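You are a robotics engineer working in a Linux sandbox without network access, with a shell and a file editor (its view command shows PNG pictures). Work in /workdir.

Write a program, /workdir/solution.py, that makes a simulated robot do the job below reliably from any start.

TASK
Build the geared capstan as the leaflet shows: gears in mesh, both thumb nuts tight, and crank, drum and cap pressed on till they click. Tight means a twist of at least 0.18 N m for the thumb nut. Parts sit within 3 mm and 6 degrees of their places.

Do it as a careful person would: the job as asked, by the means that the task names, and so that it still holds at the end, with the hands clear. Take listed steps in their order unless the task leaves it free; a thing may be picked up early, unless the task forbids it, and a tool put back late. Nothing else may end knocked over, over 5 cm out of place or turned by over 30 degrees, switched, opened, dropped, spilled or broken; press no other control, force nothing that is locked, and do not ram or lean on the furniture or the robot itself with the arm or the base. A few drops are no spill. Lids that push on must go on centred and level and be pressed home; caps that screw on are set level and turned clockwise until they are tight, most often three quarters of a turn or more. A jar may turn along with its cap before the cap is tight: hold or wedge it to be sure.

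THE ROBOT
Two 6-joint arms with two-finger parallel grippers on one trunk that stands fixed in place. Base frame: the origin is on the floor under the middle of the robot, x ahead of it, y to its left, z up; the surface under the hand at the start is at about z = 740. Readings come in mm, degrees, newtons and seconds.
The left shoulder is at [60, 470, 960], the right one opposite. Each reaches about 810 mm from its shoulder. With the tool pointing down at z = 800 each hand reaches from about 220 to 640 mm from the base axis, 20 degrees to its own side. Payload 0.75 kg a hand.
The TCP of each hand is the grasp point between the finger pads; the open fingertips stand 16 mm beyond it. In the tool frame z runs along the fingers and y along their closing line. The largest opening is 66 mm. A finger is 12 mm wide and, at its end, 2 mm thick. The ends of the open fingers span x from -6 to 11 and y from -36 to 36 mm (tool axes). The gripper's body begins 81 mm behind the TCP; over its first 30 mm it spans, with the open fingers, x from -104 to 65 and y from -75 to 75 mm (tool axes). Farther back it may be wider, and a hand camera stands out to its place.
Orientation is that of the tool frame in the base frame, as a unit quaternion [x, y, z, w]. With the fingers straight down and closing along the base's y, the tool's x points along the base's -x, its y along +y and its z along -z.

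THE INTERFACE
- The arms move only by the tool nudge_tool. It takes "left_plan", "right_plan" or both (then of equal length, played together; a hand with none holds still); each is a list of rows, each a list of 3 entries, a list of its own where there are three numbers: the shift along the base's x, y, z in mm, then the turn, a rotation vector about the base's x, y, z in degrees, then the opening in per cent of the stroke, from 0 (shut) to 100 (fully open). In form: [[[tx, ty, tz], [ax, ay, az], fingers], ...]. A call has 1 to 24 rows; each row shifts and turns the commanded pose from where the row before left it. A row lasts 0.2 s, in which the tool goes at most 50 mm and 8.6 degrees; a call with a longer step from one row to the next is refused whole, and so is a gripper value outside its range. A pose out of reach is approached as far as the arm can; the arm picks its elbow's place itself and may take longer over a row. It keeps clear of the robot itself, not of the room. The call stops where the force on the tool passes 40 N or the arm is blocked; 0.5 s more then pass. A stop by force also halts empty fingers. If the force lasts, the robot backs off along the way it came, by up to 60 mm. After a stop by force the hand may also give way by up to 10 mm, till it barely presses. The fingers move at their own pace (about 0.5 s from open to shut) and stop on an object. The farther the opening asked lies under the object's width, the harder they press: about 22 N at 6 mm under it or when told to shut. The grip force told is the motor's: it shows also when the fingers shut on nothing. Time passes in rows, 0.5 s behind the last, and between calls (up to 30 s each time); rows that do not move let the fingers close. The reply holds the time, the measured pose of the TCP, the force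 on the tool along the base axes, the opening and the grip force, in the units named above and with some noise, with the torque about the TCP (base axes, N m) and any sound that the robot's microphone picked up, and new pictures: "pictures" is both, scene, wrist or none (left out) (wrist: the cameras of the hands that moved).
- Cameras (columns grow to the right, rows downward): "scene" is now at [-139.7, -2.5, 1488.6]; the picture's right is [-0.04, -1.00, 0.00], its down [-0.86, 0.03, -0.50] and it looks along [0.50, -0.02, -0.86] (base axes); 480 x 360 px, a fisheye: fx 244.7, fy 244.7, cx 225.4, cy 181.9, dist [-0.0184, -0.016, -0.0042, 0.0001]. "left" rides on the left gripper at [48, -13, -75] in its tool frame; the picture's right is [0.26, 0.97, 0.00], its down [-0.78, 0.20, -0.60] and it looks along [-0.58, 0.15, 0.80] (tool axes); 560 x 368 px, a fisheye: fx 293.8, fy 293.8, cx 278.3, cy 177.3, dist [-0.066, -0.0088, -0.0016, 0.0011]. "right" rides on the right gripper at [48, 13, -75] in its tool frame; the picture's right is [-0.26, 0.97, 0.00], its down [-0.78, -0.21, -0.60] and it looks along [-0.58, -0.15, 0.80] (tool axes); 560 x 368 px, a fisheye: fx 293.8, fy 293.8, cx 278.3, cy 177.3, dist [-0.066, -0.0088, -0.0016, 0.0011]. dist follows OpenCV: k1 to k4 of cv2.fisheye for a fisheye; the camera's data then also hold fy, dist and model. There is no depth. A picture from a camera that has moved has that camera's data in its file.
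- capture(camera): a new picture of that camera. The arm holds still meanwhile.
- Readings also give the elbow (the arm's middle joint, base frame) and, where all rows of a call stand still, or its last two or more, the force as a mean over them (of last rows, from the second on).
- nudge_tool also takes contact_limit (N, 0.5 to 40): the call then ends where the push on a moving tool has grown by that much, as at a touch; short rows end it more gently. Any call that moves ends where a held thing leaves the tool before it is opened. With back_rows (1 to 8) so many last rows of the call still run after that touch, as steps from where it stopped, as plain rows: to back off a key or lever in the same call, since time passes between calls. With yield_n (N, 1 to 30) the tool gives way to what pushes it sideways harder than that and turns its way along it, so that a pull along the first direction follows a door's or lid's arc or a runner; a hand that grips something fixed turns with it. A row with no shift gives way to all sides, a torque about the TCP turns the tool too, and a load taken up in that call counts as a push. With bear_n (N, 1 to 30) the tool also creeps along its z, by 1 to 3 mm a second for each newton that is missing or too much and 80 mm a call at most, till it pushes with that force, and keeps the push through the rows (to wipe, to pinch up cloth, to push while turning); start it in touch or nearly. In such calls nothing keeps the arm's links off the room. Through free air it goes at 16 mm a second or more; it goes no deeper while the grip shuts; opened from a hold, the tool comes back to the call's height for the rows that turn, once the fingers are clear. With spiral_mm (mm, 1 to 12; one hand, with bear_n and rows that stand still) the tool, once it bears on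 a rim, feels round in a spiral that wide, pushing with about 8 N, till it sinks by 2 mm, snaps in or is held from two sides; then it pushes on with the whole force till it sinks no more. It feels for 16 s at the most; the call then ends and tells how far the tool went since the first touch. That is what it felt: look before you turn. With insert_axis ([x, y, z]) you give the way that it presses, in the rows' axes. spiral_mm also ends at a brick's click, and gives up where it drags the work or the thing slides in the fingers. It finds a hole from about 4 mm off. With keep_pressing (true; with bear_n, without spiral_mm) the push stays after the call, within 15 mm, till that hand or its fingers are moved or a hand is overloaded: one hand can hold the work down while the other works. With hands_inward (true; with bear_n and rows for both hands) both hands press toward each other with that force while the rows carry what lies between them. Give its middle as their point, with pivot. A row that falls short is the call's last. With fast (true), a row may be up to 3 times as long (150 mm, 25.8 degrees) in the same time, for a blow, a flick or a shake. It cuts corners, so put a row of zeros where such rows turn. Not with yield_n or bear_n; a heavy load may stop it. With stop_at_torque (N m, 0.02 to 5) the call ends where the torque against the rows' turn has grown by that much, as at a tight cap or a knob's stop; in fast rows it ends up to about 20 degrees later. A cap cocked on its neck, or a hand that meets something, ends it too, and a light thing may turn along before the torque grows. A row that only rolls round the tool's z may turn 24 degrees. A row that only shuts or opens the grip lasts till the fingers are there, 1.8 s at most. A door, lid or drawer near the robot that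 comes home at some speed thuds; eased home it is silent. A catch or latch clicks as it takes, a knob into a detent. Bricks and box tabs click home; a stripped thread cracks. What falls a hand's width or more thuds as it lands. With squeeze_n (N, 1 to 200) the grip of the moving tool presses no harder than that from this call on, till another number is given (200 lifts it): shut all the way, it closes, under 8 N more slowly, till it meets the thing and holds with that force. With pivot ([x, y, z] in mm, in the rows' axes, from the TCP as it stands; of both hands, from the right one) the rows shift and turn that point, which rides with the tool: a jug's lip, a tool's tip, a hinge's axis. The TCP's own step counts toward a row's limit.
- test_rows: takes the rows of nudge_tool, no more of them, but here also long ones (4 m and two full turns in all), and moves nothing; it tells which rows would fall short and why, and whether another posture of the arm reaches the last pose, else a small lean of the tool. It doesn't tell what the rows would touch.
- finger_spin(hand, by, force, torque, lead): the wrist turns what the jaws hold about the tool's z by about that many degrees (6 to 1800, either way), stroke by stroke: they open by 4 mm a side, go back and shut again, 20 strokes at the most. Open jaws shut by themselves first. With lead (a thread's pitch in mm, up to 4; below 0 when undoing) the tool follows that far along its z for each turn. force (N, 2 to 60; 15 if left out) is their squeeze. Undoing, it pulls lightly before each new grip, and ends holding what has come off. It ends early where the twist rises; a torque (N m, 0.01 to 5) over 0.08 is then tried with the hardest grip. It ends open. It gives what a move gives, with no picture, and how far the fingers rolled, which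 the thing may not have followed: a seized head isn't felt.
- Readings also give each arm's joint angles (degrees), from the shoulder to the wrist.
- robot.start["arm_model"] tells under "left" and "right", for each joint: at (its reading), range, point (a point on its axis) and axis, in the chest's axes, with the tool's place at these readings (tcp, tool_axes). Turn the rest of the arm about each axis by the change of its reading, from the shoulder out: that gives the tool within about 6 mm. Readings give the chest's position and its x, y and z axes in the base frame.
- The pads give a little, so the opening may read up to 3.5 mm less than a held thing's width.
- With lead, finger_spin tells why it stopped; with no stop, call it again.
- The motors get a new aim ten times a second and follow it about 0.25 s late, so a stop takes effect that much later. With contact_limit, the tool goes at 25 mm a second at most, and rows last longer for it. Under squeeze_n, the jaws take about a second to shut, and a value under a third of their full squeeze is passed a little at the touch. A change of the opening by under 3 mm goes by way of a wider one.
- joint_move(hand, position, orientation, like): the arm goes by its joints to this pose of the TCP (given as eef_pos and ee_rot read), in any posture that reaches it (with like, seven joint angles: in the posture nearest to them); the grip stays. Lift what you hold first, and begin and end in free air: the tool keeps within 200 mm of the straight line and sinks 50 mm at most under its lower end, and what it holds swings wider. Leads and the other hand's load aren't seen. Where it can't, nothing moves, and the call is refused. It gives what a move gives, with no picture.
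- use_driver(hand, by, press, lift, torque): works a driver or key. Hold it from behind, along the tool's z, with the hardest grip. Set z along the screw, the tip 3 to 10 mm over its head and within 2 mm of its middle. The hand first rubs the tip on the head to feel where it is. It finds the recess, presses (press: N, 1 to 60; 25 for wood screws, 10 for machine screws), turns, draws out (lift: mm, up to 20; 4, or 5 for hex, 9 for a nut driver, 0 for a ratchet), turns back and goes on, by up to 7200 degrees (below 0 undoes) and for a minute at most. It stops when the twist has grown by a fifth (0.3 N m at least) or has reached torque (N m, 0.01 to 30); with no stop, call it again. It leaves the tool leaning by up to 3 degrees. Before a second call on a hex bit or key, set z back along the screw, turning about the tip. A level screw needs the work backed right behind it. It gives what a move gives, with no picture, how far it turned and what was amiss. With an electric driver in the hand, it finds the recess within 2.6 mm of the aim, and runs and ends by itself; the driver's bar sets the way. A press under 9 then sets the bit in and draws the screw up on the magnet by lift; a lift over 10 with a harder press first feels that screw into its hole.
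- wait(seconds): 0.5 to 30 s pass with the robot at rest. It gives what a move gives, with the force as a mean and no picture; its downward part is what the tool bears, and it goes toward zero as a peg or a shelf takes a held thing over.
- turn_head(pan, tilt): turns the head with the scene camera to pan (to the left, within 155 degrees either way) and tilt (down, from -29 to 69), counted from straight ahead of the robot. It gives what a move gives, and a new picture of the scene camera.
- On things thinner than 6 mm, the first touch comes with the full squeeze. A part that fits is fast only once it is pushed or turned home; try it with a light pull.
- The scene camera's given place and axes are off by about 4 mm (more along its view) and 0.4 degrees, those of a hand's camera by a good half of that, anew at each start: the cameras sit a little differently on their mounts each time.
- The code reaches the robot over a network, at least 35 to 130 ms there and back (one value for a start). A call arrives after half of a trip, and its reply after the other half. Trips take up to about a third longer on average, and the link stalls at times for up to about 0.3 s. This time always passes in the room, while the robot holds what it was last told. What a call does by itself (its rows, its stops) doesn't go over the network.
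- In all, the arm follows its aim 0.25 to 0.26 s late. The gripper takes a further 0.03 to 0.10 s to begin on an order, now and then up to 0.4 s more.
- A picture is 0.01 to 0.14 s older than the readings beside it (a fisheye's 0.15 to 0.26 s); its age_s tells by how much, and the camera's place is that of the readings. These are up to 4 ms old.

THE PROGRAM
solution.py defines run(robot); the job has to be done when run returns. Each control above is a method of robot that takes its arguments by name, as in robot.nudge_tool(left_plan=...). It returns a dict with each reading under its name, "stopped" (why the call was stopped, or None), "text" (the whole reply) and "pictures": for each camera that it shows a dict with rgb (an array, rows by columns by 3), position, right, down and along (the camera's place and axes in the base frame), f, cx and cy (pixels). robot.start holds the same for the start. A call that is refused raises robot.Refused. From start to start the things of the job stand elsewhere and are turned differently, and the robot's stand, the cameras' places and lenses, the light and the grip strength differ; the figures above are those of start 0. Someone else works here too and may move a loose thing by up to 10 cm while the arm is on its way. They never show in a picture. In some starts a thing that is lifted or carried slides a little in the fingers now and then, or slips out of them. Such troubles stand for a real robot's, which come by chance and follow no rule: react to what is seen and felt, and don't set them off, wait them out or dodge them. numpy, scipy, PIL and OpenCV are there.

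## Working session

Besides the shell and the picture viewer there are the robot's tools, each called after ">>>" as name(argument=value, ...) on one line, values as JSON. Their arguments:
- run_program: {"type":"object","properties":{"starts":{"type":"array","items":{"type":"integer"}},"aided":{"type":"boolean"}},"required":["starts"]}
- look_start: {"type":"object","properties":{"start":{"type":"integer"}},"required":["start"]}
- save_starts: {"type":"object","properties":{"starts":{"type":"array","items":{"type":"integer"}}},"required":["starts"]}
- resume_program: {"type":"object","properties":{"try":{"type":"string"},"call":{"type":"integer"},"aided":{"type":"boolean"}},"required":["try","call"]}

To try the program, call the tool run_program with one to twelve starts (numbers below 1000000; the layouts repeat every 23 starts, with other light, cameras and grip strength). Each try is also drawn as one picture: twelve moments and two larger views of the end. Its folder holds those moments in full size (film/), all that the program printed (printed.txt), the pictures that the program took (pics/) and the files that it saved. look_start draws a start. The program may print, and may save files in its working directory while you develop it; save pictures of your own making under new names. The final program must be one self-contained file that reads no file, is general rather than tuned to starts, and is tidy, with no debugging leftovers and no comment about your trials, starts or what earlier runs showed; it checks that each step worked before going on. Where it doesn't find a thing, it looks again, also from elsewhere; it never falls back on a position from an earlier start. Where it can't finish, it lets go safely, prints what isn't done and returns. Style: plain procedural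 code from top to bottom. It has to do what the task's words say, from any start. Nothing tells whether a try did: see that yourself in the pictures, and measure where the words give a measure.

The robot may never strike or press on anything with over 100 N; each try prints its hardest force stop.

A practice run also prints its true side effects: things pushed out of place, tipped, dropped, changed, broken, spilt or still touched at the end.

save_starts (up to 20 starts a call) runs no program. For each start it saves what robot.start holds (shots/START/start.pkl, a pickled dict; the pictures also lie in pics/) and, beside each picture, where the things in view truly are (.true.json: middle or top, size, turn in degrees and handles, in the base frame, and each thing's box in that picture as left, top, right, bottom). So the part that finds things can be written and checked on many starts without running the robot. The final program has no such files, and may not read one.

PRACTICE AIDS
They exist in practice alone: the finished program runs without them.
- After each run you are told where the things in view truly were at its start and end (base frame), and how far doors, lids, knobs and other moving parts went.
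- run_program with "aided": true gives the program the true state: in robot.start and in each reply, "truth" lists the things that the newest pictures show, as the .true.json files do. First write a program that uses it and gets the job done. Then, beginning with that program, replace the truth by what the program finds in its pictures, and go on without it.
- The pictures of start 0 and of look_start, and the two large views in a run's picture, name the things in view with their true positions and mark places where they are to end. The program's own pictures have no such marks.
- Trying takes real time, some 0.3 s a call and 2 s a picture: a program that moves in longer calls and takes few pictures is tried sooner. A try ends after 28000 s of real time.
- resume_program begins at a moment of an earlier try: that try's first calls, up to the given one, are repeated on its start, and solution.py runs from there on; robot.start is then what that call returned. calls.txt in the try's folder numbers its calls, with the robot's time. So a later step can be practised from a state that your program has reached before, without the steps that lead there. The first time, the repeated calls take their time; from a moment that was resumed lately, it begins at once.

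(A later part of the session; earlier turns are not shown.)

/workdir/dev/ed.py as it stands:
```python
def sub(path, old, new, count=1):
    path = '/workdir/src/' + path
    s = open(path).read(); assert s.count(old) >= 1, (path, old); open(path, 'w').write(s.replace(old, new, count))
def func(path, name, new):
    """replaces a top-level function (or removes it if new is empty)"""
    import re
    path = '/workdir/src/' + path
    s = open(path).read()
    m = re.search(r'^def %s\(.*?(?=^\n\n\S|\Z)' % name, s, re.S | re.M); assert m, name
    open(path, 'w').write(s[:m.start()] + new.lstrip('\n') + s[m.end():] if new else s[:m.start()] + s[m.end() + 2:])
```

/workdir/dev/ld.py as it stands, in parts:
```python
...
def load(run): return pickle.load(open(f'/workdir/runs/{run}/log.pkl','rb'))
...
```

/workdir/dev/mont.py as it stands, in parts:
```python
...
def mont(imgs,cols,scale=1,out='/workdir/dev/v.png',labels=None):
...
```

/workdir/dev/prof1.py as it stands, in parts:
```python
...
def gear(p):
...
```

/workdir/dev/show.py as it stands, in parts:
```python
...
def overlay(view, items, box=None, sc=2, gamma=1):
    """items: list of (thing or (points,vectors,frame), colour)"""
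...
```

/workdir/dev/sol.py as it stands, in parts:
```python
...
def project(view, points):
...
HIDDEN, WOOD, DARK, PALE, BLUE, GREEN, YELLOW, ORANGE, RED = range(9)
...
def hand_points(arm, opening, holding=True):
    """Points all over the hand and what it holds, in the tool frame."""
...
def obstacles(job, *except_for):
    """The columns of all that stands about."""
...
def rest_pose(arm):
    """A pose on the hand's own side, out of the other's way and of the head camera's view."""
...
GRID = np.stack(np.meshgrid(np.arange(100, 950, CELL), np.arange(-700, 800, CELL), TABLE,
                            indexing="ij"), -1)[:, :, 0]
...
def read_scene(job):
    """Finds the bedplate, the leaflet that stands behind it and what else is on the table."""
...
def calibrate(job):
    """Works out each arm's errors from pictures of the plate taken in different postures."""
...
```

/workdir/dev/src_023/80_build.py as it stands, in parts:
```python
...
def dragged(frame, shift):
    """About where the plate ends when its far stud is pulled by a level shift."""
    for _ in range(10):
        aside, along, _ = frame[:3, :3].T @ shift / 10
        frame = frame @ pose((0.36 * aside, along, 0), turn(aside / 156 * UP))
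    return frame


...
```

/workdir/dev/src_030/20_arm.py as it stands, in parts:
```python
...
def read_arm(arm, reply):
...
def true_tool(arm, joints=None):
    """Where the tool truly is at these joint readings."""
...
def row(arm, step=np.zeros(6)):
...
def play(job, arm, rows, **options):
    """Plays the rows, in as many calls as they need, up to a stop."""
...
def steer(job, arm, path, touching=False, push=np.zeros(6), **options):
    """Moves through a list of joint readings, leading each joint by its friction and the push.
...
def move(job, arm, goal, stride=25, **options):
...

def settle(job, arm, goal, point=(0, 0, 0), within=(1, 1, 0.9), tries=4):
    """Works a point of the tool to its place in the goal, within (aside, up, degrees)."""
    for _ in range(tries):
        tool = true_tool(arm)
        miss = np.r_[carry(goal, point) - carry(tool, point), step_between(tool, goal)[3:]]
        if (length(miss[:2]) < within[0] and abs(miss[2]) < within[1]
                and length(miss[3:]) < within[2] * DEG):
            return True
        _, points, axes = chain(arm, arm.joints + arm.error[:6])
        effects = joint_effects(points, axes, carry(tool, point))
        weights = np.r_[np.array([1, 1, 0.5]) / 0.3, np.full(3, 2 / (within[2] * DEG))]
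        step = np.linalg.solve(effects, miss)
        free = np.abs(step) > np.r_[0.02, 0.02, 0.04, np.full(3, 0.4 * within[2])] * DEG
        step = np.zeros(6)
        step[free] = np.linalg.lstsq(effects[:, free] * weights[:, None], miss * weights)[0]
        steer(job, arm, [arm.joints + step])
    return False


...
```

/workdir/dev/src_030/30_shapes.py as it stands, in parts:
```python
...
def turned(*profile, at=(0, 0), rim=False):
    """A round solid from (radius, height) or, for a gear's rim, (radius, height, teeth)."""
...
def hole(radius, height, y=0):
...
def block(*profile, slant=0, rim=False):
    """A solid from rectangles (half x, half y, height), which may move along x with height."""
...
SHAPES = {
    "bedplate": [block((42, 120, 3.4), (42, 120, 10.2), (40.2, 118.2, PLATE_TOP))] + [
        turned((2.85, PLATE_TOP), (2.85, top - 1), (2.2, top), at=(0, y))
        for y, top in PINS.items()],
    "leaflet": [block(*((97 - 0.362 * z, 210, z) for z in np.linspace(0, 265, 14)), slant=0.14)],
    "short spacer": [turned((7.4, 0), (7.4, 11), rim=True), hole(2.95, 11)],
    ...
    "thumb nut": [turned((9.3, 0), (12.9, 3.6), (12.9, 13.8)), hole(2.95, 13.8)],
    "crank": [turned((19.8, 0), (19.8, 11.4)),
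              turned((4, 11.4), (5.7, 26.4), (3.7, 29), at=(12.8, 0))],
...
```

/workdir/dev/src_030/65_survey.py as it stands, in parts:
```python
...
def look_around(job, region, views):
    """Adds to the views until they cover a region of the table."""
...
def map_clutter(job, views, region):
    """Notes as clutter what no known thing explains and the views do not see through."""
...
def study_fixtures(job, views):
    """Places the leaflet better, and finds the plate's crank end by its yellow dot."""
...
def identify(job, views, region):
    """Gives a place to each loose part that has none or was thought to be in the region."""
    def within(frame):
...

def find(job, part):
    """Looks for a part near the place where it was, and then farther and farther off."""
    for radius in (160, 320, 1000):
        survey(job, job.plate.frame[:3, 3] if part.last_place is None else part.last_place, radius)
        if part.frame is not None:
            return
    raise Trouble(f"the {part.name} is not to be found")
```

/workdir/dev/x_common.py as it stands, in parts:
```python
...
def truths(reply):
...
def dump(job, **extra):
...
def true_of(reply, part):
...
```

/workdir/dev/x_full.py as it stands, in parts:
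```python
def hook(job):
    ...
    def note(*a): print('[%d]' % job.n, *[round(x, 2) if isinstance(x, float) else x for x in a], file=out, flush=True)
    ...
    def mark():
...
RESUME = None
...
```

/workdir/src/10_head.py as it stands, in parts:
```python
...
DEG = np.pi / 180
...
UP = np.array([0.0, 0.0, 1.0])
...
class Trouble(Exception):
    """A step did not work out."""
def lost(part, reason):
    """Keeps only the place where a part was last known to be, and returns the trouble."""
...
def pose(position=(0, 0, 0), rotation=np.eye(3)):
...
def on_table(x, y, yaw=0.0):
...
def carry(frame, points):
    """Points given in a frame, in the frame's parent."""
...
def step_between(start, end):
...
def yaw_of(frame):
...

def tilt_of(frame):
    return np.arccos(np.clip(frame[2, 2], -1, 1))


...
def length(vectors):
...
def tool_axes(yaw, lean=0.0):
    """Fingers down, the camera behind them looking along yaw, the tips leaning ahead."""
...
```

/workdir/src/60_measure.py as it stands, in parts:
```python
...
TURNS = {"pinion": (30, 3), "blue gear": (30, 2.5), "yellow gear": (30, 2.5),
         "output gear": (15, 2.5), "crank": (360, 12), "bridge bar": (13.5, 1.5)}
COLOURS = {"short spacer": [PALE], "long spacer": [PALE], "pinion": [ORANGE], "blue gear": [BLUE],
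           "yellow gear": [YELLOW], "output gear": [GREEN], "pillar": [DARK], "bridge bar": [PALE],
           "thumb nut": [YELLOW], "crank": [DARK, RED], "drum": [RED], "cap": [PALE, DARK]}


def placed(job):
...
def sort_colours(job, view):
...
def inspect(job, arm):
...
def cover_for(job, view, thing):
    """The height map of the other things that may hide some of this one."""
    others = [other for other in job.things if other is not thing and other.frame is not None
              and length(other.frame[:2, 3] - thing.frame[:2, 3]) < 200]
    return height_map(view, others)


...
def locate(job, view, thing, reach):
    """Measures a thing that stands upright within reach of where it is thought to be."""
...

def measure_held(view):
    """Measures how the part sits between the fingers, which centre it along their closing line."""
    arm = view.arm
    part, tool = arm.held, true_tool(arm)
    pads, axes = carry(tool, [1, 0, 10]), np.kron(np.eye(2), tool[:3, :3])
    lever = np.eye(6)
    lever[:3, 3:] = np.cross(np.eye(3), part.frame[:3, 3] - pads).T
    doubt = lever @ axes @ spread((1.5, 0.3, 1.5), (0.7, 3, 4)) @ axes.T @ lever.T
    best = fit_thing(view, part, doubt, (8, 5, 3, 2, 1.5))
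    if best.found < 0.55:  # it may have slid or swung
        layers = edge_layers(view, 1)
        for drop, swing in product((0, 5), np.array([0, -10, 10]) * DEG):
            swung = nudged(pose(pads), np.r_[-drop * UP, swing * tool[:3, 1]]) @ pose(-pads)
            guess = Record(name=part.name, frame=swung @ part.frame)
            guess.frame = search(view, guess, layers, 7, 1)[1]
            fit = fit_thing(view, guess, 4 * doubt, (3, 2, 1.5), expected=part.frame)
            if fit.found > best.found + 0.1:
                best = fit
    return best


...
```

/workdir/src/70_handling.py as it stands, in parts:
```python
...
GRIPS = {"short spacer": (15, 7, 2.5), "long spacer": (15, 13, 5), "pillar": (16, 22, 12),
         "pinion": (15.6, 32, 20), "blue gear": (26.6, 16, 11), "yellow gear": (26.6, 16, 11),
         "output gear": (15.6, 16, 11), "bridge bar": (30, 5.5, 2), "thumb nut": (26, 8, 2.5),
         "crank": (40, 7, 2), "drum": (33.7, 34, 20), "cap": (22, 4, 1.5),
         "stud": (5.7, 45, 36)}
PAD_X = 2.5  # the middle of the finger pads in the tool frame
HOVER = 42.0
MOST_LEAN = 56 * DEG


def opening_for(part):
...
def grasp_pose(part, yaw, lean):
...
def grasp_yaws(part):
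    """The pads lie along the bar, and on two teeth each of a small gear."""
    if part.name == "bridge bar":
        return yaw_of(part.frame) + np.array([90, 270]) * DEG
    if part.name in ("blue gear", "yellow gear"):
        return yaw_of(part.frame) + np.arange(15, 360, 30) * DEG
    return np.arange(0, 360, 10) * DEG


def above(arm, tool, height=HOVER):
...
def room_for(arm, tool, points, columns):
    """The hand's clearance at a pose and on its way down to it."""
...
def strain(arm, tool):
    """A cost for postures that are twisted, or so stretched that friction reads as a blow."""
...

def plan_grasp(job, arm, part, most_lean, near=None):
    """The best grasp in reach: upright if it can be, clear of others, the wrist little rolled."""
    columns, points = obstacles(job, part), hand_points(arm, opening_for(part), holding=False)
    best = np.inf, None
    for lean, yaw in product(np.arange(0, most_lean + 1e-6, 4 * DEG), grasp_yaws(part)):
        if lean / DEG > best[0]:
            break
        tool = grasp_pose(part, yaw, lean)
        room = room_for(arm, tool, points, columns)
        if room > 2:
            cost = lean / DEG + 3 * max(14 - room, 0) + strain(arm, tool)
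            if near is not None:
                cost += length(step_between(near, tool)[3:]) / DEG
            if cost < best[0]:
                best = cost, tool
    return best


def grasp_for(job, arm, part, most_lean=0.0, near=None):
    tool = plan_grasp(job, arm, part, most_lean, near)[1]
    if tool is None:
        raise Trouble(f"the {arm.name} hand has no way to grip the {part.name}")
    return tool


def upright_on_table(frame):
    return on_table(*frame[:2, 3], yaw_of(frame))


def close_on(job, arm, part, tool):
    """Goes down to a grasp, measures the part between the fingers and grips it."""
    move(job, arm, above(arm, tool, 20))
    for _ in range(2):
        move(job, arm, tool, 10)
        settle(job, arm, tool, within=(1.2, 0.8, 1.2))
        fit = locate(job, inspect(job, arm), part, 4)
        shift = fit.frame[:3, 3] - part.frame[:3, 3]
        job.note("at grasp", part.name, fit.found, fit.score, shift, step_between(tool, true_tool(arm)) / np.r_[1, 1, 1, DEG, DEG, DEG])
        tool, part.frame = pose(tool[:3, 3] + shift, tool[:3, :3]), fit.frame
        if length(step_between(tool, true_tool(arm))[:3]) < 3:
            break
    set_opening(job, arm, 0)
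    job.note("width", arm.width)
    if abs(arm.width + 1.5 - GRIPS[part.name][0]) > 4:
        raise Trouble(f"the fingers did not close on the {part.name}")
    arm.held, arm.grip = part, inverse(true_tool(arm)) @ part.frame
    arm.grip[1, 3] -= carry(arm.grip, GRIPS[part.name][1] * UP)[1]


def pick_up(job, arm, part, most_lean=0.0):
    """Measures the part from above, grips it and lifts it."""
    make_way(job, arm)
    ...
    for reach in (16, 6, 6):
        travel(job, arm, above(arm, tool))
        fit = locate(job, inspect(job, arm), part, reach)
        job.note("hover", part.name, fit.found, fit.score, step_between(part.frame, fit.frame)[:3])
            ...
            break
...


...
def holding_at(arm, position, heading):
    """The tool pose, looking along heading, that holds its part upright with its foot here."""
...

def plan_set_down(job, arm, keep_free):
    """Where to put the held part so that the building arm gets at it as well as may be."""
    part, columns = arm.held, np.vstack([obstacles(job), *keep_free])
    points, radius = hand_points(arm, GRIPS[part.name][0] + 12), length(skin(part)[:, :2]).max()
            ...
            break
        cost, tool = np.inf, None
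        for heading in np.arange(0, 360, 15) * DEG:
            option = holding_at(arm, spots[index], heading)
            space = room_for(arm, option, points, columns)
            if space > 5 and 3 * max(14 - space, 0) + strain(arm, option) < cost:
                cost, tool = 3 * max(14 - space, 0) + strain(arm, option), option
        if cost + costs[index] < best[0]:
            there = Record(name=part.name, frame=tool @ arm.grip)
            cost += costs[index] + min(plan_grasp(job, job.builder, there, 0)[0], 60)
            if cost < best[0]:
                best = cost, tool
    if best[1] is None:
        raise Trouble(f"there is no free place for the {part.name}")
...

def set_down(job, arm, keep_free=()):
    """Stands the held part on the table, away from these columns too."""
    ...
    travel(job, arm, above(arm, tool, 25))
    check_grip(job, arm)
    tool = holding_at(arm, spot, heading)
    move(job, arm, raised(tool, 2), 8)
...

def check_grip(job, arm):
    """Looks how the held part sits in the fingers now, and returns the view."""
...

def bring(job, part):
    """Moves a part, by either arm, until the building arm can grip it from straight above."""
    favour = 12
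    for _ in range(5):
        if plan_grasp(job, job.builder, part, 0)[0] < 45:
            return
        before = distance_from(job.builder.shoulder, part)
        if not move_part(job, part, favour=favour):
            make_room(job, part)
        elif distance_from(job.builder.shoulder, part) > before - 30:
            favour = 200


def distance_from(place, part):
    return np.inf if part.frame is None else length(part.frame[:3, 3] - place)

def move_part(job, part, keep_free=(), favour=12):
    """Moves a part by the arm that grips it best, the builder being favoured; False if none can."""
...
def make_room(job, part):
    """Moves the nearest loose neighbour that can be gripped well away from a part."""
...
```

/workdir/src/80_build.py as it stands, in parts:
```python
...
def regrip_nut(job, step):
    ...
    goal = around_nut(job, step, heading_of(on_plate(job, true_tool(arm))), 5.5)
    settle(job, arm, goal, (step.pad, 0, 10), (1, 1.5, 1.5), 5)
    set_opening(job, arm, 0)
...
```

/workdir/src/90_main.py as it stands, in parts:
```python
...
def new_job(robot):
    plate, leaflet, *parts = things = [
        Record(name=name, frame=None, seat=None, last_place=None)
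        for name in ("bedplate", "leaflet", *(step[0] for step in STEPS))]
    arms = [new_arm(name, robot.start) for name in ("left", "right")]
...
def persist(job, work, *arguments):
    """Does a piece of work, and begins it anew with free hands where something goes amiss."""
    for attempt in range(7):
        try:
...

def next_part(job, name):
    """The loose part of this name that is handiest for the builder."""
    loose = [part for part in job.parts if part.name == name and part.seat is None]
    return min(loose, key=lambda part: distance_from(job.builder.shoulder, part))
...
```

```bash
cd /workdir/dev && cp -r ../src /tmp/src_before_flip && python3 - <<'E'
from ed import *
sub('20_arm.py','''def settle(job, arm, goal, point=(0, 0, 0), within=(1, 1, 0.9), tries=4):
    """Works a point of the tool to its place in the goal, within (aside, up, degrees)."""
    for _ in range(tries):
        tool = true_tool(arm)
        miss = np.r_[carry(goal, point) - carry(tool, point), step_between(tool, goal)[3:]]
        if (length(miss[:2]) < within[0] and abs(miss[2]) < within[1]
                and length(miss[3:]) < within[2] * DEG):
            return True
''','''def settle(job, arm, goal, point=(0, 0, 0), within=(1, 1, 0.9)):
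    """Works a point of the tool to its place in the goal, to about (aside, up, degrees)."""
    for slack in (1, 1, 1, 1.2, 1.5, 1.8, 2, 2):
        tool = true_tool(arm)
        miss = np.r_[carry(goal, point) - carry(tool, point), step_between(tool, goal)[3:]]
        if np.all([length(miss[:2]), abs(miss[2]), length(miss[3:]) / DEG]
                  < np.multiply(slack, within)):
            return
''')
sub('20_arm.py','''        steer(job, arm, [arm.joints + step])
    return False
''','''        steer(job, arm, [arm.joints + step])
''')
sub('80_build.py','(1, 1.5, 1.5), 5)','(1, 1.5, 1.5))')
sub('30_shapes.py','''    "crank": [turned''','''    "upturned nut": [turned((12.9, 0), (12.9, 10)), turned((6.5, 10), (6.5, 13.8), rim=True),
                     hole(3.9, 13.8)],
    "nut on edge": [block(*((5, 12.9 * np.sin(angle), 12.9 * (1 - np.cos(angle)))
                            for angle in np.linspace(0.1, np.pi - 0.1, 15)))],
    "crank": [turned''')
sub('60_measure.py','''"bridge bar": (13.5, 1.5)}''','''"bridge bar": (13.5, 1.5),
         "nut on edge": (180, 10)}''')
sub('60_measure.py','''"cap": [PALE, DARK]}
''','''"cap": [PALE, DARK],
           "upturned nut": [YELLOW], "nut on edge": [YELLOW]}
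# The ways a thumb nut can rest, with weights for their scores: a collar's edges are faint.
NUT_RESTS = {"thumb nut": 1.0, "upturned nut": 1.38, "nut on edge": 1.0}
''')
sub('60_measure.py','''    others = [other for other in job.things if other is not thing and other.frame is not None
              and length(other.frame[:2, 3] - thing.frame[:2, 3]) < 200]
''','''    others = [other for other in placed(job) if other.frame is not thing.frame
              and length(other.frame[:2, 3] - thing.frame[:2, 3]) < 200]
''')
sub('60_measure.py','''def measure_held(view):''','''def measure_part(job, arm, part, reach):
    """Measures a part from the hand; a loose nut may turn out to rest in another way."""
    view = inspect(job, arm)
    fit = locate(job, view, part, reach)
    if part.name in NUT_RESTS and part.seat is None:
        others = [(name, locate(job, view, Record(name=name, frame=part.frame), reach))
                  for name in NUT_RESTS if name != part.name]
        job.note("rests", part.name, fit.score, [(name, round(other.score, 2)) for name, other in others])
        name, other = max(others, key=lambda pair: NUT_RESTS[pair[0]] * pair[1].score)
        if NUT_RESTS[name] * other.score > max(1.1 * NUT_RESTS[part.name] * fit.score, 0.3):
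            part.name, part.frame = name, upright_on_table(other.frame)
            raise Trouble("the thumb nut rests in another way than was thought")
    return fit


def measure_held(view):''')
func('70_handling.py','upright_on_table','')
sub('10_head.py','''def tilt_of(frame):''','''def upright_on_table(frame):
    return on_table(*frame[:2, 3], yaw_of(frame))


def tilt_of(frame):''')
sub('70_handling.py','fit = locate(job, inspect(job, arm), part, 4)','fit = measure_part(job, arm, part, 4)')
sub('70_handling.py','fit = locate(job, inspect(job, arm), part, reach)','fit = measure_part(job, arm, part, reach)')
sub('70_handling.py','''         "stud": (5.7, 45, 36)}''','''         "upturned nut": (26, 5, 2), "nut on edge": (26, 12.9, 6), "stud": (5.7, 45, 36)}''')
sub('70_handling.py','''MOST_LEAN = 56 * DEG
''','''MOST_LEAN = 56 * DEG
TIPPING_LEAN = 41 * DEG
''')
sub('70_handling.py','''    """The pads lie along the bar, and on two teeth each of a small gear."""
''','''    """The pads lie along the bar, on two teeth each of a small gear, and on a nut's rim."""
    if part.name == "nut on edge":
        return [yaw_of(part.frame)]
''')
func('70_handling.py','plan_grasp','''
def plan_grasp(job, arm, part, most_lean, near=None):
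    """The best grasp in reach: upright if it can be, clear of others, the wrist little rolled.

    An upturned nut is gripped with the hand leaning ahead, so that it can be tipped far.
    """
    columns, points = obstacles(job, part), hand_points(arm, opening_for(part), holding=False)
    leans = np.arange(0, most_lean + 1e-6, 4 * DEG)
    penalties = 2 * np.abs(leans - TIPPING_LEAN) if part.name == "upturned nut" else leans
    best = np.inf, None
    for (penalty, lean), yaw in product(sorted(zip(penalties / DEG, leans)), grasp_yaws(part)):
        if penalty > best[0]:
            break
        tool = grasp_pose(part, yaw, lean)
        room = room_for(arm, tool, points, columns)
        if room > 2:
            cost = penalty + 3 * max(14 - room, 0) + strain(arm, tool)
            if near is not None:
                cost += length(step_between(near, tool)[3:]) / DEG
            if cost < best[0]:
                best = cost, tool
    return best
''')
sub('70_handling.py','''        cost, tool = np.inf, None
        for heading in np.arange(0, 360, 15) * DEG:
            option = holding_at(arm, spots[index], heading)
            space = room_for(arm, option, points, columns)
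            if space > 5 and 3 * max(14 - space, 0) + strain(arm, option) < cost:
                cost, tool = 3 * max(14 - space, 0) + strain(arm, option), option
        if cost + costs[index] < best[0]:
            there = Record(name=part.name, frame=tool @ arm.grip)
            cost += costs[index] + min(plan_grasp(job, job.builder, there, 0)[0], 60)
            if cost < best[0]:
                best = cost, tool
''','''        options = []
        for heading in np.arange(0, 360, 15) * DEG:
            tool = holding_at(arm, spots[index], heading)
            space = room_for(arm, tool, points, columns)
            if space > 5:
                options.append((costs[index] + 3 * max(14 - space, 0) + strain(arm, tool), tool))
        options.sort(key=lambda option: option[0])
        for cost, tool in options[:1 if len(grasp_yaws(part)) > 2 else None]:
            if cost < best[0]:
                there = Record(name=part.name, frame=tool @ arm.grip)
                cost += min(plan_grasp(job, job.builder, there, 0)[0], 60)
                if cost < best[0]:
                    best = cost, tool
''')
sub('70_handling.py','''def set_down(job, arm, keep_free=()):''','''def set_down(job, arm, keep_free=(), checked=True):''')
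sub('70_handling.py','''    check_grip(job, arm)
    tool = holding_at(arm, spot, heading)''','''    if checked:
        check_grip(job, arm)
    tool = holding_at(arm, spot, heading)''')
sub('70_handling.py','''def check_grip(job, arm):''','''def tip_over(job, arm, keep_free):
    """Sets a fallen nut down on its rim with the hand leaning back, which turns it onwards.

    From its head it comes onto its edge, with the collar ahead, and from there it falls upright.
    """
    nut, axes = arm.held, tool_axes(0, -TIPPING_LEAN).T
    middle = carry(arm.grip, GRIPS[nut.name][1] * UP)
    before, nut.name = nut.name, "nut on edge"
    arm.grip = pose(middle - GRIPS[nut.name][1] * axes @ UP, axes)
    set_down(job, arm, keep_free, checked=False)
    if before == "nut on edge":
        nut.name, nut.frame = nut.kind, nut.frame @ pose((8, 0, 0))


def check_grip(job, arm):''')
func('70_handling.py','bring','''
def bring(job, part):
    """Moves a part, by either arm, until it is upright and the builder can grip it from above."""
    favour = 12
    for _ in range(5):
        if part.name == part.kind and plan_grasp(job, job.builder, part, 0)[0] < 45:
            return
        before = distance_from(job.builder.shoulder, part)
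        if not move_part(job, part, favour=favour):
            make_room(job, part)
        elif distance_from(job.builder.shoulder, part) > before - 30:
            favour = 200
    if part.name != part.kind:
        raise Trouble(f"the {part.kind} is not upright")
''')
sub('70_handling.py','''    set_down(job, arm, keep_free)
    return True
''','''    if part.name == part.kind:
        set_down(job, arm, keep_free)
    else:
        tip_over(job, arm, keep_free)
    return True
''')
func('65_survey.py','survey','''
def survey(job, middle, radius, views):
    """Looks over the table around a place, and finds the parts and the clutter there."""
    region = job.table & (length(GRID - middle) < radius)
    look_around(job, region, views)
    identify(job, views, region)
    map_clutter(job, views + [job.overview], region)
''')
func('65_survey.py','find','''
def find(job, part):
    """Looks for a part near the place where it was, and then farther and farther off."""
    place, views = job.plate.frame[:3, 3] if part.last_place is None else part.last_place, []
    names = [part.kind] + ["nut on edge"] * (part.kind == "thumb nut")
    for radius, name in product((160, 320, 1000), names):
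        part.name = name
        survey(job, place, radius, views)
        if part.frame is not None:
            return
    raise Trouble(f"the {part.kind} is not to be found")
''')
sub('90_main.py','''    plate, leaflet, *parts = things = [
        Record(name=name, frame=None, seat=None, last_place=None)
''','''    """A thing's name is that of its present shape, and differs from its kind once it has fallen."""
    plate, leaflet, *parts = things = [
        Record(kind=name, name=name, frame=None, seat=None, last_place=None)
''')
sub('90_main.py','''def next_part(job, name):
    """The loose part of this name that is handiest for the builder."""
    loose = [part for part in job.parts if part.name == name and part.seat is None]''','''def next_part(job, kind):
    """The loose part of this kind that is handiest for the builder."""
    loose = [part for part in job.parts if part.kind == kind and part.seat is None]''')
sub('90_main.py','range(7)','range(10)')
E
sed -i 's/for t in job.things: t.last_place = getattr(t, .last_place., None)/for t in job.things: t.kind = getattr(t, "kind", t.name)/' x_full.py
sed -i 's/for th, (name, frame, seat) in zip(job.things, r\[.things.\]): th.frame, th.seat = frame, seat/for th, (name, frame, seat) in zip(job.things, r["things"]): th.name, th.frame, th.seat = name, frame, seat/' rp.py
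cat > x_flip.py <<'E'
def topple(job, again, part):
    keep = SHAPES['upturned nut'], GRIPS['upturned nut'], dict(NUT_RESTS)
    SHAPES['upturned nut'], GRIPS['upturned nut'] = SHAPES['thumb nut'], (26, 8.8, 4); NUT_RESTS['thumb nut'] = 0.01
    try:
        part.name = 'upturned nut'
        if part.frame is None: find(job, part); part.name = 'upturned nut'
        if not move_part(job, part): raise Trouble('no topple')
    finally: SHAPES['upturned nut'], GRIPS['upturned nut'] = keep[:2]; NUT_RESTS.update(keep[2])
def fetch(job, again, part):
    if part.frame is None: find(job, part)
    bring(job, part); pick_up(job, job.builder, part); set_down(job, job.builder)
def nuts(job, what):
    r = play(job, job.builder, [row(job.builder)], pictures='scene')
    job.note('NUTS', what, [(t['centre'], t['tilt']) for t in truths(r) if t['name'] == 'thumb nut'])
def run(robot):
    job = new_job(robot)
    if RESUME:
        vars(job).update(pickle.load(open(RESUME, 'rb')))
        for t in job.things: t.kind = getattr(t, 'kind', t.name)
        for arm in job.arms: read_arm(arm, robot.start)
    hook(job)
    try:
        if not RESUME:
            for arm in job.arms: move(job, arm, rest_pose(arm), 35)
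            read_scene(job); views = calibrate(job); study_fixtures(job, views)
            survey(job, job.plate.frame[:3, 3], 490, [sort_colours(job, view) for view in views]); job.mark()
        for k, part in enumerate(p for p in job.parts if p.kind == 'thumb nut'):
            job.tag = 'topple'; persist(job, topple, part)
            if k: lost(part, '')
            job.tag = 'fetch'; job.note('=====', job.tag); job.mark(); persist(job, fetch, part)
            t = true_of(job.LOG[-1][1], part) or true_of([r for _, r in job.LOG if r.get('pictures')][-1], part)
            print('nut', k, job.n, t and t[2])
    except Trouble as e:
        job.note('TROUBLE', e); print(job.tag, e)
    finally: dump(job)
E
./build.sh dev/x_common.py dev/x_full.py dev/x_flip.py; cat > nutc2.py <<'E'
from rp import *
D=pickle.load(open('/tmp/nutD.pkl','rb'))
R=[]
for run,n,hov,up,job,v,part in D:
    R.append((hov,up,*[locate(job,v,Record(name=name,frame=part.frame),16 if hov else 4).score for name in NUT_RESTS]))
R=np.array(R)
for hov in (1,0):
    for up in (1,0):
        r=R[(R[:,0]==hov)&(R[:,1]==up)&(R[:,2]>0.1)]
        print(hov,up,len(r),np.sort(r[:,2])[:4],np.sort(r[:,3]/r[:,2])[-4:],np.sort(r[:,4]/r[:,2])[-4:])
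E
time python3 nutc2.py
```

```text
1 1 4 [0.7  0.73 0.74 0.77] [0.82 0.94 0.97 1.07] [0.16 0.17 0.19 0.23]
1 0 102 [0.21 0.3  0.34 0.35] [0.6  0.6  0.6  0.64] [0.65 0.91 1.15 1.17]
0 1 4 [0.31 0.33 0.56 0.64] [0.99 1.02 1.6  1.98] [0.29 0.33 0.54 0.59]
0 0 103 [0.22 0.26 0.27 0.29] [0.6  0.62 0.63 0.72] [0.45 0.47 0.49 0.65]
real	1m45.926s
user	1m30.056s
sys	0m6.244s
```

```bash
cd /workdir/dev && cat > nutc3.py <<'E'
from rp import *
from mont import mont
D=pickle.load(open('/tmp/nutD.pkl','rb')); ims=[]; lab=[]
for run,n,hov,up,job,v,part in D:
    if not hov: continue
    a=locate(job,v,part,16)
    if 0.1<a.score<0.55:
        b=locate(job,v,Record(name='nut on edge',frame=part.frame),16)
        print(run,n,'%.2f %.2f | %.2f %.2f lean %.0f'%(a.found,a.likeness,b.found,b.likeness,180-tilt_of(true_tool(v.arm))/DEG))
        c=project(v,carry(a.frame,[0,0,7]))
        ims.append(overlay(v,[(Record(name='thumb nut',frame=a.frame),(0,255,0)),(Record(name='nut on edge',frame=b.frame),(255,0,0))],(c,60),2.4,0.7)); lab.append(n)
        w=Record(**vars(v)); w.image=cv2.applyColorMap((v.colours*28).astype(np.uint8),cv2.COLORMAP_JET).astype(np.float32); ims.append(overlay(w,[],(c,60),2.4)); lab.append('')
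mont(ims[:12],6,labels=lab)
E
python3 nutc3.py
```

```text
028_start119 309 0.83 0.55 | 0.66 0.81 lean 36
029_start147 362 0.91 0.33 | 0.37 0.14 lean 0
029_start147 549 0.95 0.23 | 0.29 0.10 lean 0
029_start148 317 0.90 0.50 | 0.31 0.24 lean 4
033_start462 374 0.84 0.41 | 0.30 0.16 lean 1
033_start462 503 0.88 0.57 | 0.40 0.24 lean 0
033_start462 523 0.87 0.42 | 0.31 0.18 lean 0
033_start464 334 0.84 0.42 | 0.55 0.74 lean 45
```

View /workdir/dev/v.png

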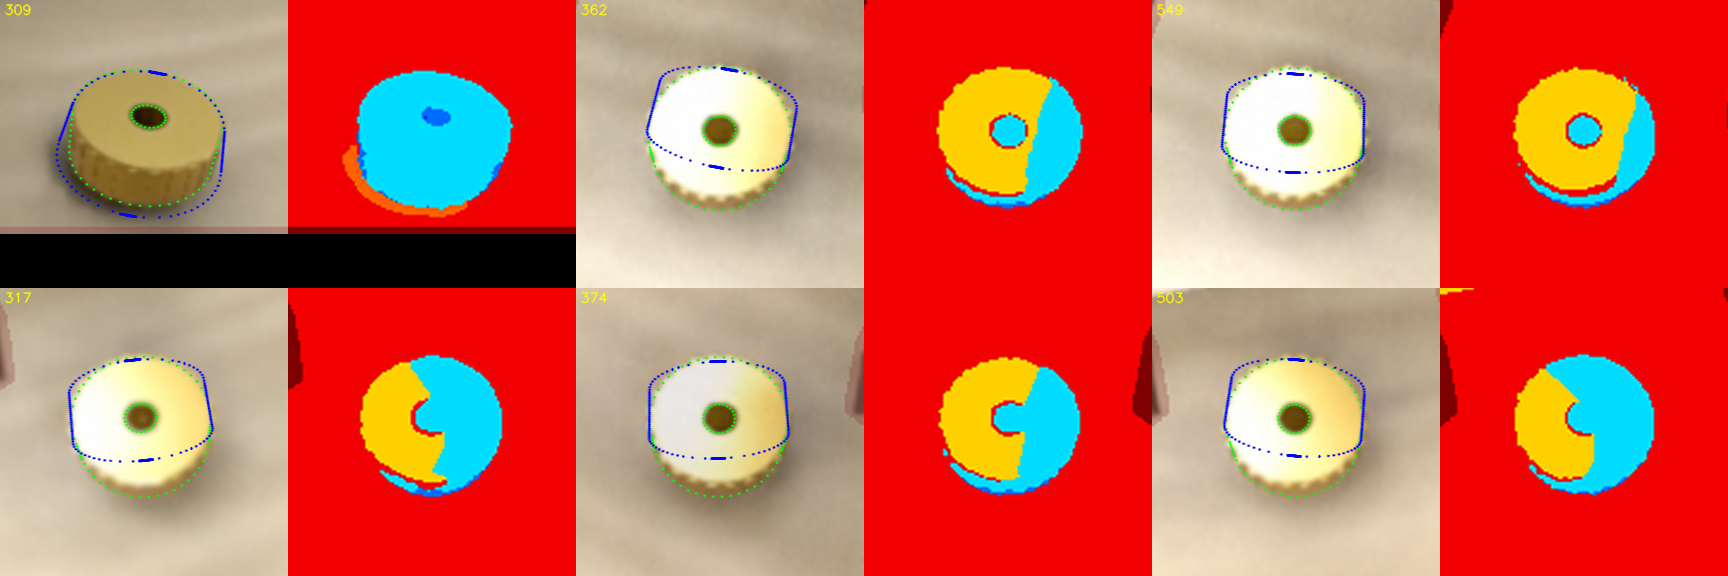

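```bash
cd /workdir/dev && python3 - <<'E'
from ed import *
sub('60_measure.py','''           "thumb nut": [YELLOW], "crank": [DARK, RED], "drum": [RED], "cap": [PALE, DARK],
           "upturned nut": [YELLOW], "nut on edge": [YELLOW]}
# The ways a thumb nut can rest, with weights for their scores: a collar's edges are faint.
''','''           "crank": [DARK, RED], "drum": [RED], "cap": [PALE, DARK], "thumb nut": [YELLOW, PALE],
           "upturned nut": [YELLOW, PALE], "nut on edge": [YELLOW, PALE]}
# The ways a thumb nut can rest, with weights for the edges found: those of its collar are faint.
''')
sub('60_measure.py','''        job.note("rests", part.name, fit.score, [(name, round(other.score, 2)) for name, other in others])
        name, other = max(others, key=lambda pair: NUT_RESTS[pair[0]] * pair[1].score)
        if NUT_RESTS[name] * other.score > max(1.1 * NUT_RESTS[part.name] * fit.score, 0.3):
''','''        job.note("rests", part.name, fit.found, fit.score, [(name, round(float(other.found), 2), round(float(other.score), 2)) for name, other in others])
        name, other = max(others, key=lambda pair: NUT_RESTS[pair[0]] * pair[1].found)
        if (NUT_RESTS[name] * other.found > 1.1 * NUT_RESTS[part.name] * fit.found
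                and other.score > 0.25):
''')
E
sed -i "s/NUT_RESTS\['thumb nut'\] = 0.01/NUT_RESTS['upturned nut'] = 9/" x_flip.py; ./build.sh dev/x_common.py dev/x_full.py dev/x_flip.py
```

```text
(no output)
```

>>> run_program(starts=[471,463], aided=true)

```text
start 471: the program ran to its end; ended at 474 s after 234 calls; force stops 0; side effects: none; picture: runs/034_start471/film.png
truly, at the start (base frame, mm): drive pinion middle [551.0, 285.0, 766.0], turned -87.0 degrees; double gear middle [643.0, 286.0, 750.0], turned 70.0 degrees; double gear middle [613.0, 25.0, 750.0], turned 27.0 degrees; output gear middle [562.0, -154.0, 755.0], turned 154.0 degrees; long spacer middle [319.0, 327.0, 751.0], turned 18.0 degrees; bridge pillar middle [395.0, 141.0, 757.0], turned -171.0 degrees; bridge pillar middle [300.0, 402.0, 757.0], turned -149.0 degrees; bridge bar middle [330.0, 95.0, 744.0], turned -96.0 degrees; thumb nut middle [498.0, -66.0, 747.0], turned 51.0 degrees; thumb nut middle [349.0, -166.0, 747.0], turned -90.0 degrees; hand crank middle [431.0, -272.0, 754.0], turned -180.0 degrees; capstan drum middle [403.0, -184.0, 763.0], turned -114.0 degrees; drum cap middle [393.0, 21.0, 748.0], turned 46.0 degrees; launch battery middle [395.0, -370.0, 750.0], turned -86.0 degrees; deck bollard middle [490.0, -370.0, 750.0], turned -90.0 degrees; launch motor middle [320.0, -361.0, 750.0], turned -96.0 degrees
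truly, at the end (base frame, mm): drive pinion middle [551.0, 285.0, 766.0], turned -87.0 degrees; double gear middle [643.0, 286.0, 750.0], turned 70.0 degrees; double gear middle [613.0, 25.0, 750.0], turned 27.0 degrees; output gear middle [562.0, -154.0, 755.0], turned 154.0 degrees; short spacer middle [457.0, 447.0, 745.0], turned -138.0 degrees; bridge pillar middle [395.0, 141.0, 757.0], turned -171.0 degrees; bridge pillar middle [300.0, 402.0, 757.0], turned -149.0 degrees; bridge bar middle [330.0, 95.0, 744.0], turned -96.0 degrees; thumb nut middle [392.0, 270.0, 747.0], turned -11.0 degrees; thumb nut middle [284.0, 251.0, 747.0], turned 60.0 degrees; hand crank middle [431.0, -272.0, 754.0], turned -180.0 degrees; capstan drum middle [403.0, -184.0, 763.0], turned -114.0 degrees; drum cap middle [393.0, 21.0, 748.0], turned 46.0 degrees; capstan bedplate middle [495.0, 100.0, 775.0], turned -90.0 degrees; steering servo middle [315.0, -450.0, 753.0], turned -82.0 degrees; launch motor middle [320.0, -361.0, 750.0], turned -96.0 degrees
Setback: the thumb nut rests in another way than was thought.
nut 0 148 0
Setback: the thumb nut rests in another way than was thought.
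nut 1 234 0

start 463: the program ran to its end; ended at 464 s after 247 calls; force stops 0; side effects: none; picture: runs/034_start463/film.png
truly, at the start (base frame, mm): drive pinion middle [492.0, 438.0, 766.0], turned -52.0 degrees; double gear middle [561.0, 342.0, 750.0], turned -131.0 degrees; double gear middle [550.0, 38.0, 750.0], turned 50.0 degrees; output gear middle [515.0, -73.0, 755.0], turned 159.0 degrees; long spacer middle [441.0, 410.0, 751.0], turned -56.0 degrees; bridge pillar middle [408.0, 350.0, 757.0], turned -139.0 degrees; bridge pillar middle [306.0, 317.0, 757.0], turned -72.0 degrees; bridge bar middle [326.0, 91.0, 744.0], turned 98.0 degrees; thumb nut middle [320.0, -110.0, 747.0], turned -163.0 degrees; thumb nut middle [255.0, 146.0, 747.0], turned 4.0 degrees; hand crank middle [567.0, -214.0, 754.0], turned -72.0 degrees; capstan drum middle [363.0, -284.0, 763.0], turned 4.0 degrees; drum cap middle [423.0, -83.0, 748.0], turned 76.0 degrees; capstan bedplate middle [445.0, 100.0, 775.0], turned -90.0 degrees; launch battery middle [345.0, -370.0, 750.0], turned -86.0 degrees; launch motor middle [270.0, -361.0, 750.0], turned -96.0 degrees
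truly, at the end (base frame, mm): drive pinion middle [492.0, 438.0, 766.0], turned -52.0 degrees; double gear middle [561.0, 342.0, 750.0], turned -131.0 degrees; double gear middle [550.0, 38.0, 750.0], turned 50.0 degrees; output gear middle [515.0, -73.0, 755.0], turned 159.0 degrees; long spacer middle [441.0, 410.0, 751.0], turned -56.0 degrees; bridge pillar middle [306.0, 317.0, 757.0], turned -72.0 degrees; bridge bar middle [326.0, 91.0, 744.0], turned 98.0 degrees; thumb nut middle [358.0, 264.0, 747.0], turned -30.0 degrees; thumb nut middle [278.0, 263.0, 747.0], turned -119.0 degrees; hand crank middle [567.0, -214.0, 754.0], turned -72.0 degrees; capstan drum middle [363.0, -284.0, 763.0], turned 4.0 degrees; drum cap middle [423.0, -83.0, 748.0], turned 76.0 degrees; capstan bedplate middle [445.0, 100.0, 775.0], turned -90.0 degrees; steering servo middle [265.0, -450.0, 753.0], turned -82.0 degrees; launch motor middle [270.0, -361.0, 750.0], turned -96.0 degrees; trim weight middle [345.0, -465.0, 748.0], turned -95.0 degrees
Setback: the thumb nut rests in another way than was thought.
nut 0 145 0
Setback: the thumb nut rests in another way than was thought.
Setback: the nut on edge has slipped out of the fingers.
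nut 1 247 0
```

```bash
cd /workdir; ls runs | tail -8; ls src dev; grep -h "rests\|SETBACK" runs/034*/notes.txt | head -60
```

```text
033_start466
033_start467
033_start468
033_start469
033_start470
033_start471
034_start463
034_start471
dev:
a.py
ba1.pkl
ba1.py
baseline_030.py
build.sh
cam.py
cap1.py
cap2.py
cap3.py
col0.py
cover.py
dv.py
ed.py
edge0.py
exp1.py
exp2.py
exp3.py
exp4.py
exp5.py
explib.py
final.py
fing.pkl
fing0.py
fing1.py
fing2.py
fing3.py
fric.py
fric2.py
fric3.py
fric4.py
hid1.py
id0.py
id1.py
id2.py
id3.py
kin.py
lay.py
ld.py
lf0.py
lf1.py
mont.py
moved.py
nips.py
notes.txt
nutc.py
nutc2.py
nutc3.py
nutf.py
nutp.py
nutv.py
pj.py
pl.py
play.py
plot.py
prof0.py
prof1.py
prof2.py
pv.py
q.py
recal.py
res.sh
rp.py
sc0.py
seat1.py
show.py
sk.py
slab.py
slab2.py
slides.py
slips.py
sol.py
src_023
src_030
st0.py
t1.py
t2.py
t3.py
tb0.py
tm.py
tools_layout.py
tr.py
v.png
v2.png
x_close.py
x_common.py
x_flip.py
x_full.py
x_ins.py
x_j.py
x_survey.py
x_sv.py
x_tq.py

src:
10_head.py
20_arm.py
30_shapes.py
40_sight.py
42_colour.py
45_travel.py
47_scene.py
50_calibrate.py
60_measure.py
65_survey.py
70_handling.py
75_plate.py
80_build.py
90_main.py
[66] rests upturned nut 0.85 0.67 [('thumb nut', 0.85, 0.67), ('nut on edge', 0.7, 0.53)]
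[70] rests upturned nut 0.57 0.13 [('thumb nut', 0.57, 0.13), ('nut on edge', 0.31, 0.02)]
[80] rests nut on edge 0.8 0.51 [('thumb nut', 0.35, 0.23), ('upturned nut', 0.3, 0.22)]
[83] rests nut on edge 0.68 0.46 [('thumb nut', 0.24, 0.18), ('upturned nut', 0.33, 0.15)]
[94] rests thumb nut 0.74 0.64 [('upturned nut', 0.65, 0.6), ('nut on edge', 0.29, 0.11)]
[94] SETBACK the thumb nut rests in another way than was thought
[97] rests upturned nut 0.64 0.59 [('thumb nut', 0.71, 0.6), ('nut on edge', 0.41, 0.34)]
[101] rests upturned nut 0.6 0.53 [('thumb nut', 0.41, 0.34), ('nut on edge', 0.13, 0.02)]
[104] rests upturned nut 0.59 0.51 [('thumb nut', 0.39, 0.29), ('nut on edge', 0.19, 0.03)]
[118] rests nut on edge 0.87 0.71 [('thumb nut', 0.38, 0.24), ('upturned nut', 0.28, 0.19)]
[121] rests nut on edge 0.77 0.72 [('thumb nut', 0.25, 0.17), ('upturned nut', 0.15, 0.1)]
[131] rests thumb nut 0.89 0.81 [('upturned nut', 0.48, 0.45), ('nut on edge', 0.38, 0.15)]
[136] rests thumb nut 0.79 0.74 [('upturned nut', 0.43, 0.41), ('nut on edge', 0.44, 0.21)]
[147] rests upturned nut 0.88 0.42 [('thumb nut', 0.88, 0.42), ('nut on edge', 0.67, 0.43)]
[153] rests upturned nut 0.55 0.09 [('thumb nut', 0.55, 0.09), ('nut on edge', 0.27, 0.03)]
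[169] rests nut on edge 0.69 0.6 [('thumb nut', 0.25, 0.16), ('upturned nut', 0.25, 0.16)]
[172] rests nut on edge 0.66 0.62 [('thumb nut', 0.31, 0.24), ('upturned nut', 0.26, 0.12)]
[182] rests thumb nut 0.86 0.76 [('upturned nut', 0.68, 0.63), ('nut on edge', 0.4, 0.12)]
[187] rests thumb nut 0.43 0.36 [('upturned nut', 0.63, 0.55), ('nut on edge', 0.36, 0.18)]
[187] SETBACK the thumb nut rests in another way than was thought
[190] rests upturned nut 0.6 0.55 [('thumb nut', 0.66, 0.55), ('nut on edge', 0.59, 0.43)]
[194] rests upturned nut 0.58 0.52 [('thumb nut', 0.48, 0.4), ('nut on edge', 0.26, 0.08)]
[204] rests nut on edge 0.68 0.61 [('thumb nut', 0.35, 0.22), ('upturned nut', 0.28, 0.18)]
[207] rests nut on edge 0.77 0.74 [('thumb nut', 0.28, 0.18), ('upturned nut', 0.2, 0.1)]
[209] SETBACK the nut on edge has slipped out of the fingers
[221] rests nut on edge 0.77 0.63 [('thumb nut', 0.37, 0.23), ('upturned nut', 0.23, 0.15)]
[225] rests nut on edge 0.8 0.76 [('thumb nut', 0.25, 0.16), ('upturned nut', 0.17, 0.08)]
[235] rests thumb nut 0.87 0.82 [('upturned nut', 0.47, 0.46), ('nut on edge', 0.32, 0.14)]
[238] rests thumb nut 0.73 0.63 [('upturned nut', 0.34, 0.3), ('nut on edge', 0.42, 0.18)]
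[69] rests upturned nut 0.8 0.74 [('thumb nut', 0.8, 0.74), ('nut on edge', 0.72, 0.58)]
[73] rests upturned nut 0.55 0.24 [('thumb nut', 0.55, 0.24), ('nut on edge', 0.31, 0.11)]
[85] rests nut on edge 0.81 0.56 [('thumb nut', 0.35, 0.25), ('upturned nut', 0.27, 0.19)]
[87] rests nut on edge 0.81 0.58 [('thumb nut', 0.44, 0.32), ('upturned nut', 0.32, 0.23)]
[91] rests nut on edge 0.68 0.49 [('thumb nut', 0.23, 0.16), ('upturned nut', 0.28, 0.11)]
[102] rests thumb nut 0.89 0.78 [('upturned nut', 0.65, 0.6), ('nut on edge', 0.29, 0.12)]
[105] rests thumb nut 0.37 0.29 [('upturned nut', 0.56, 0.43), ('nut on edge', 0.26, 0.12)]
[105] SETBACK the thumb nut rests in another way than was thought
[108] rests upturned nut 0.54 0.5 [('thumb nut', 0.66, 0.54), ('nut on edge', 0.43, 0.33)]
[111] rests upturned nut 0.6 0.53 [('thumb nut', 0.49, 0.4), ('nut on edge', 0.22, 0.05)]
[121] rests nut on edge 0.79 0.7 [('thumb nut', 0.35, 0.23), ('upturned nut', 0.23, 0.17)]
[123] rests nut on edge 0.73 0.66 [('thumb nut', 0.3, 0.19), ('upturned nut', 0.23, 0.13)]
[126] rests nut on edge 0.82 0.79 [('thumb nut', 0.27, 0.18), ('upturned nut', 0.18, 0.08)]
[136] rests thumb nut 0.86 0.81 [('upturned nut', 0.44, 0.42), ('nut on edge', 0.3, 0.13)]
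[139] rests thumb nut 0.69 0.35 [('upturned nut', 0.42, 0.2), ('nut on edge', 0.38, 0.12)]
[150] rests upturned nut 0.78 0.34 [('thumb nut', 0.78, 0.34), ('nut on edge', 0.59, 0.46)]
[152] rests upturned nut 0.71 0.57 [('thumb nut', 0.71, 0.57), ('nut on edge', 0.59, 0.52)]
[156] rests upturned nut 0.37 0.16 [('thumb nut', 0.37, 0.16), ('nut on edge', 0.35, 0.04)]
[158] rests upturned nut 0.34 0.17 [('thumb nut', 0.34, 0.17), ('nut on edge', 0.33, 0.05)]
[175] rests nut on edge 0.62 0.54 [('thumb nut', 0.23, 0.16), ('upturned nut', 0.23, 0.12)]
[178] rests nut on edge 0.75 0.67 [('thumb nut', 0.29, 0.19), ('upturned nut', 0.18, 0.09)]
[188] rests thumb nut 0.86 0.77 [('upturned nut', 0.74, 0.69), ('nut on edge', 0.35, 0.12)]
[188] SETBACK the thumb nut rests in another way than was thought
[191] rests upturned nut 0.68 0.62 [('thumb nut', 0.72, 0.6), ('nut on edge', 0.37, 0.27)]
[194] rests upturned nut 0.63 0.6 [('thumb nut', 0.45, 0.38), ('nut on edge', 0.36, 0.1)]
[205] rests nut on edge 0.7 0.62 [('thumb nut', 0.31, 0.2), ('upturned nut', 0.22, 0.14)]
[212] rests nut on edge 0.84 0.81 [('thumb nut', 0.28, 0.19), ('upturned nut', 0.15, 0.08)]
[222] rests thumb nut 0.95 0.89 [('upturned nut', 0.46, 0.45), ('nut on edge', 0.37, 0.14)]
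[225] rests thumb nut 0.76 0.61 [('upturned nut', 0.26, 0.19), ('nut on edge', 0.4, 0.15)]
```

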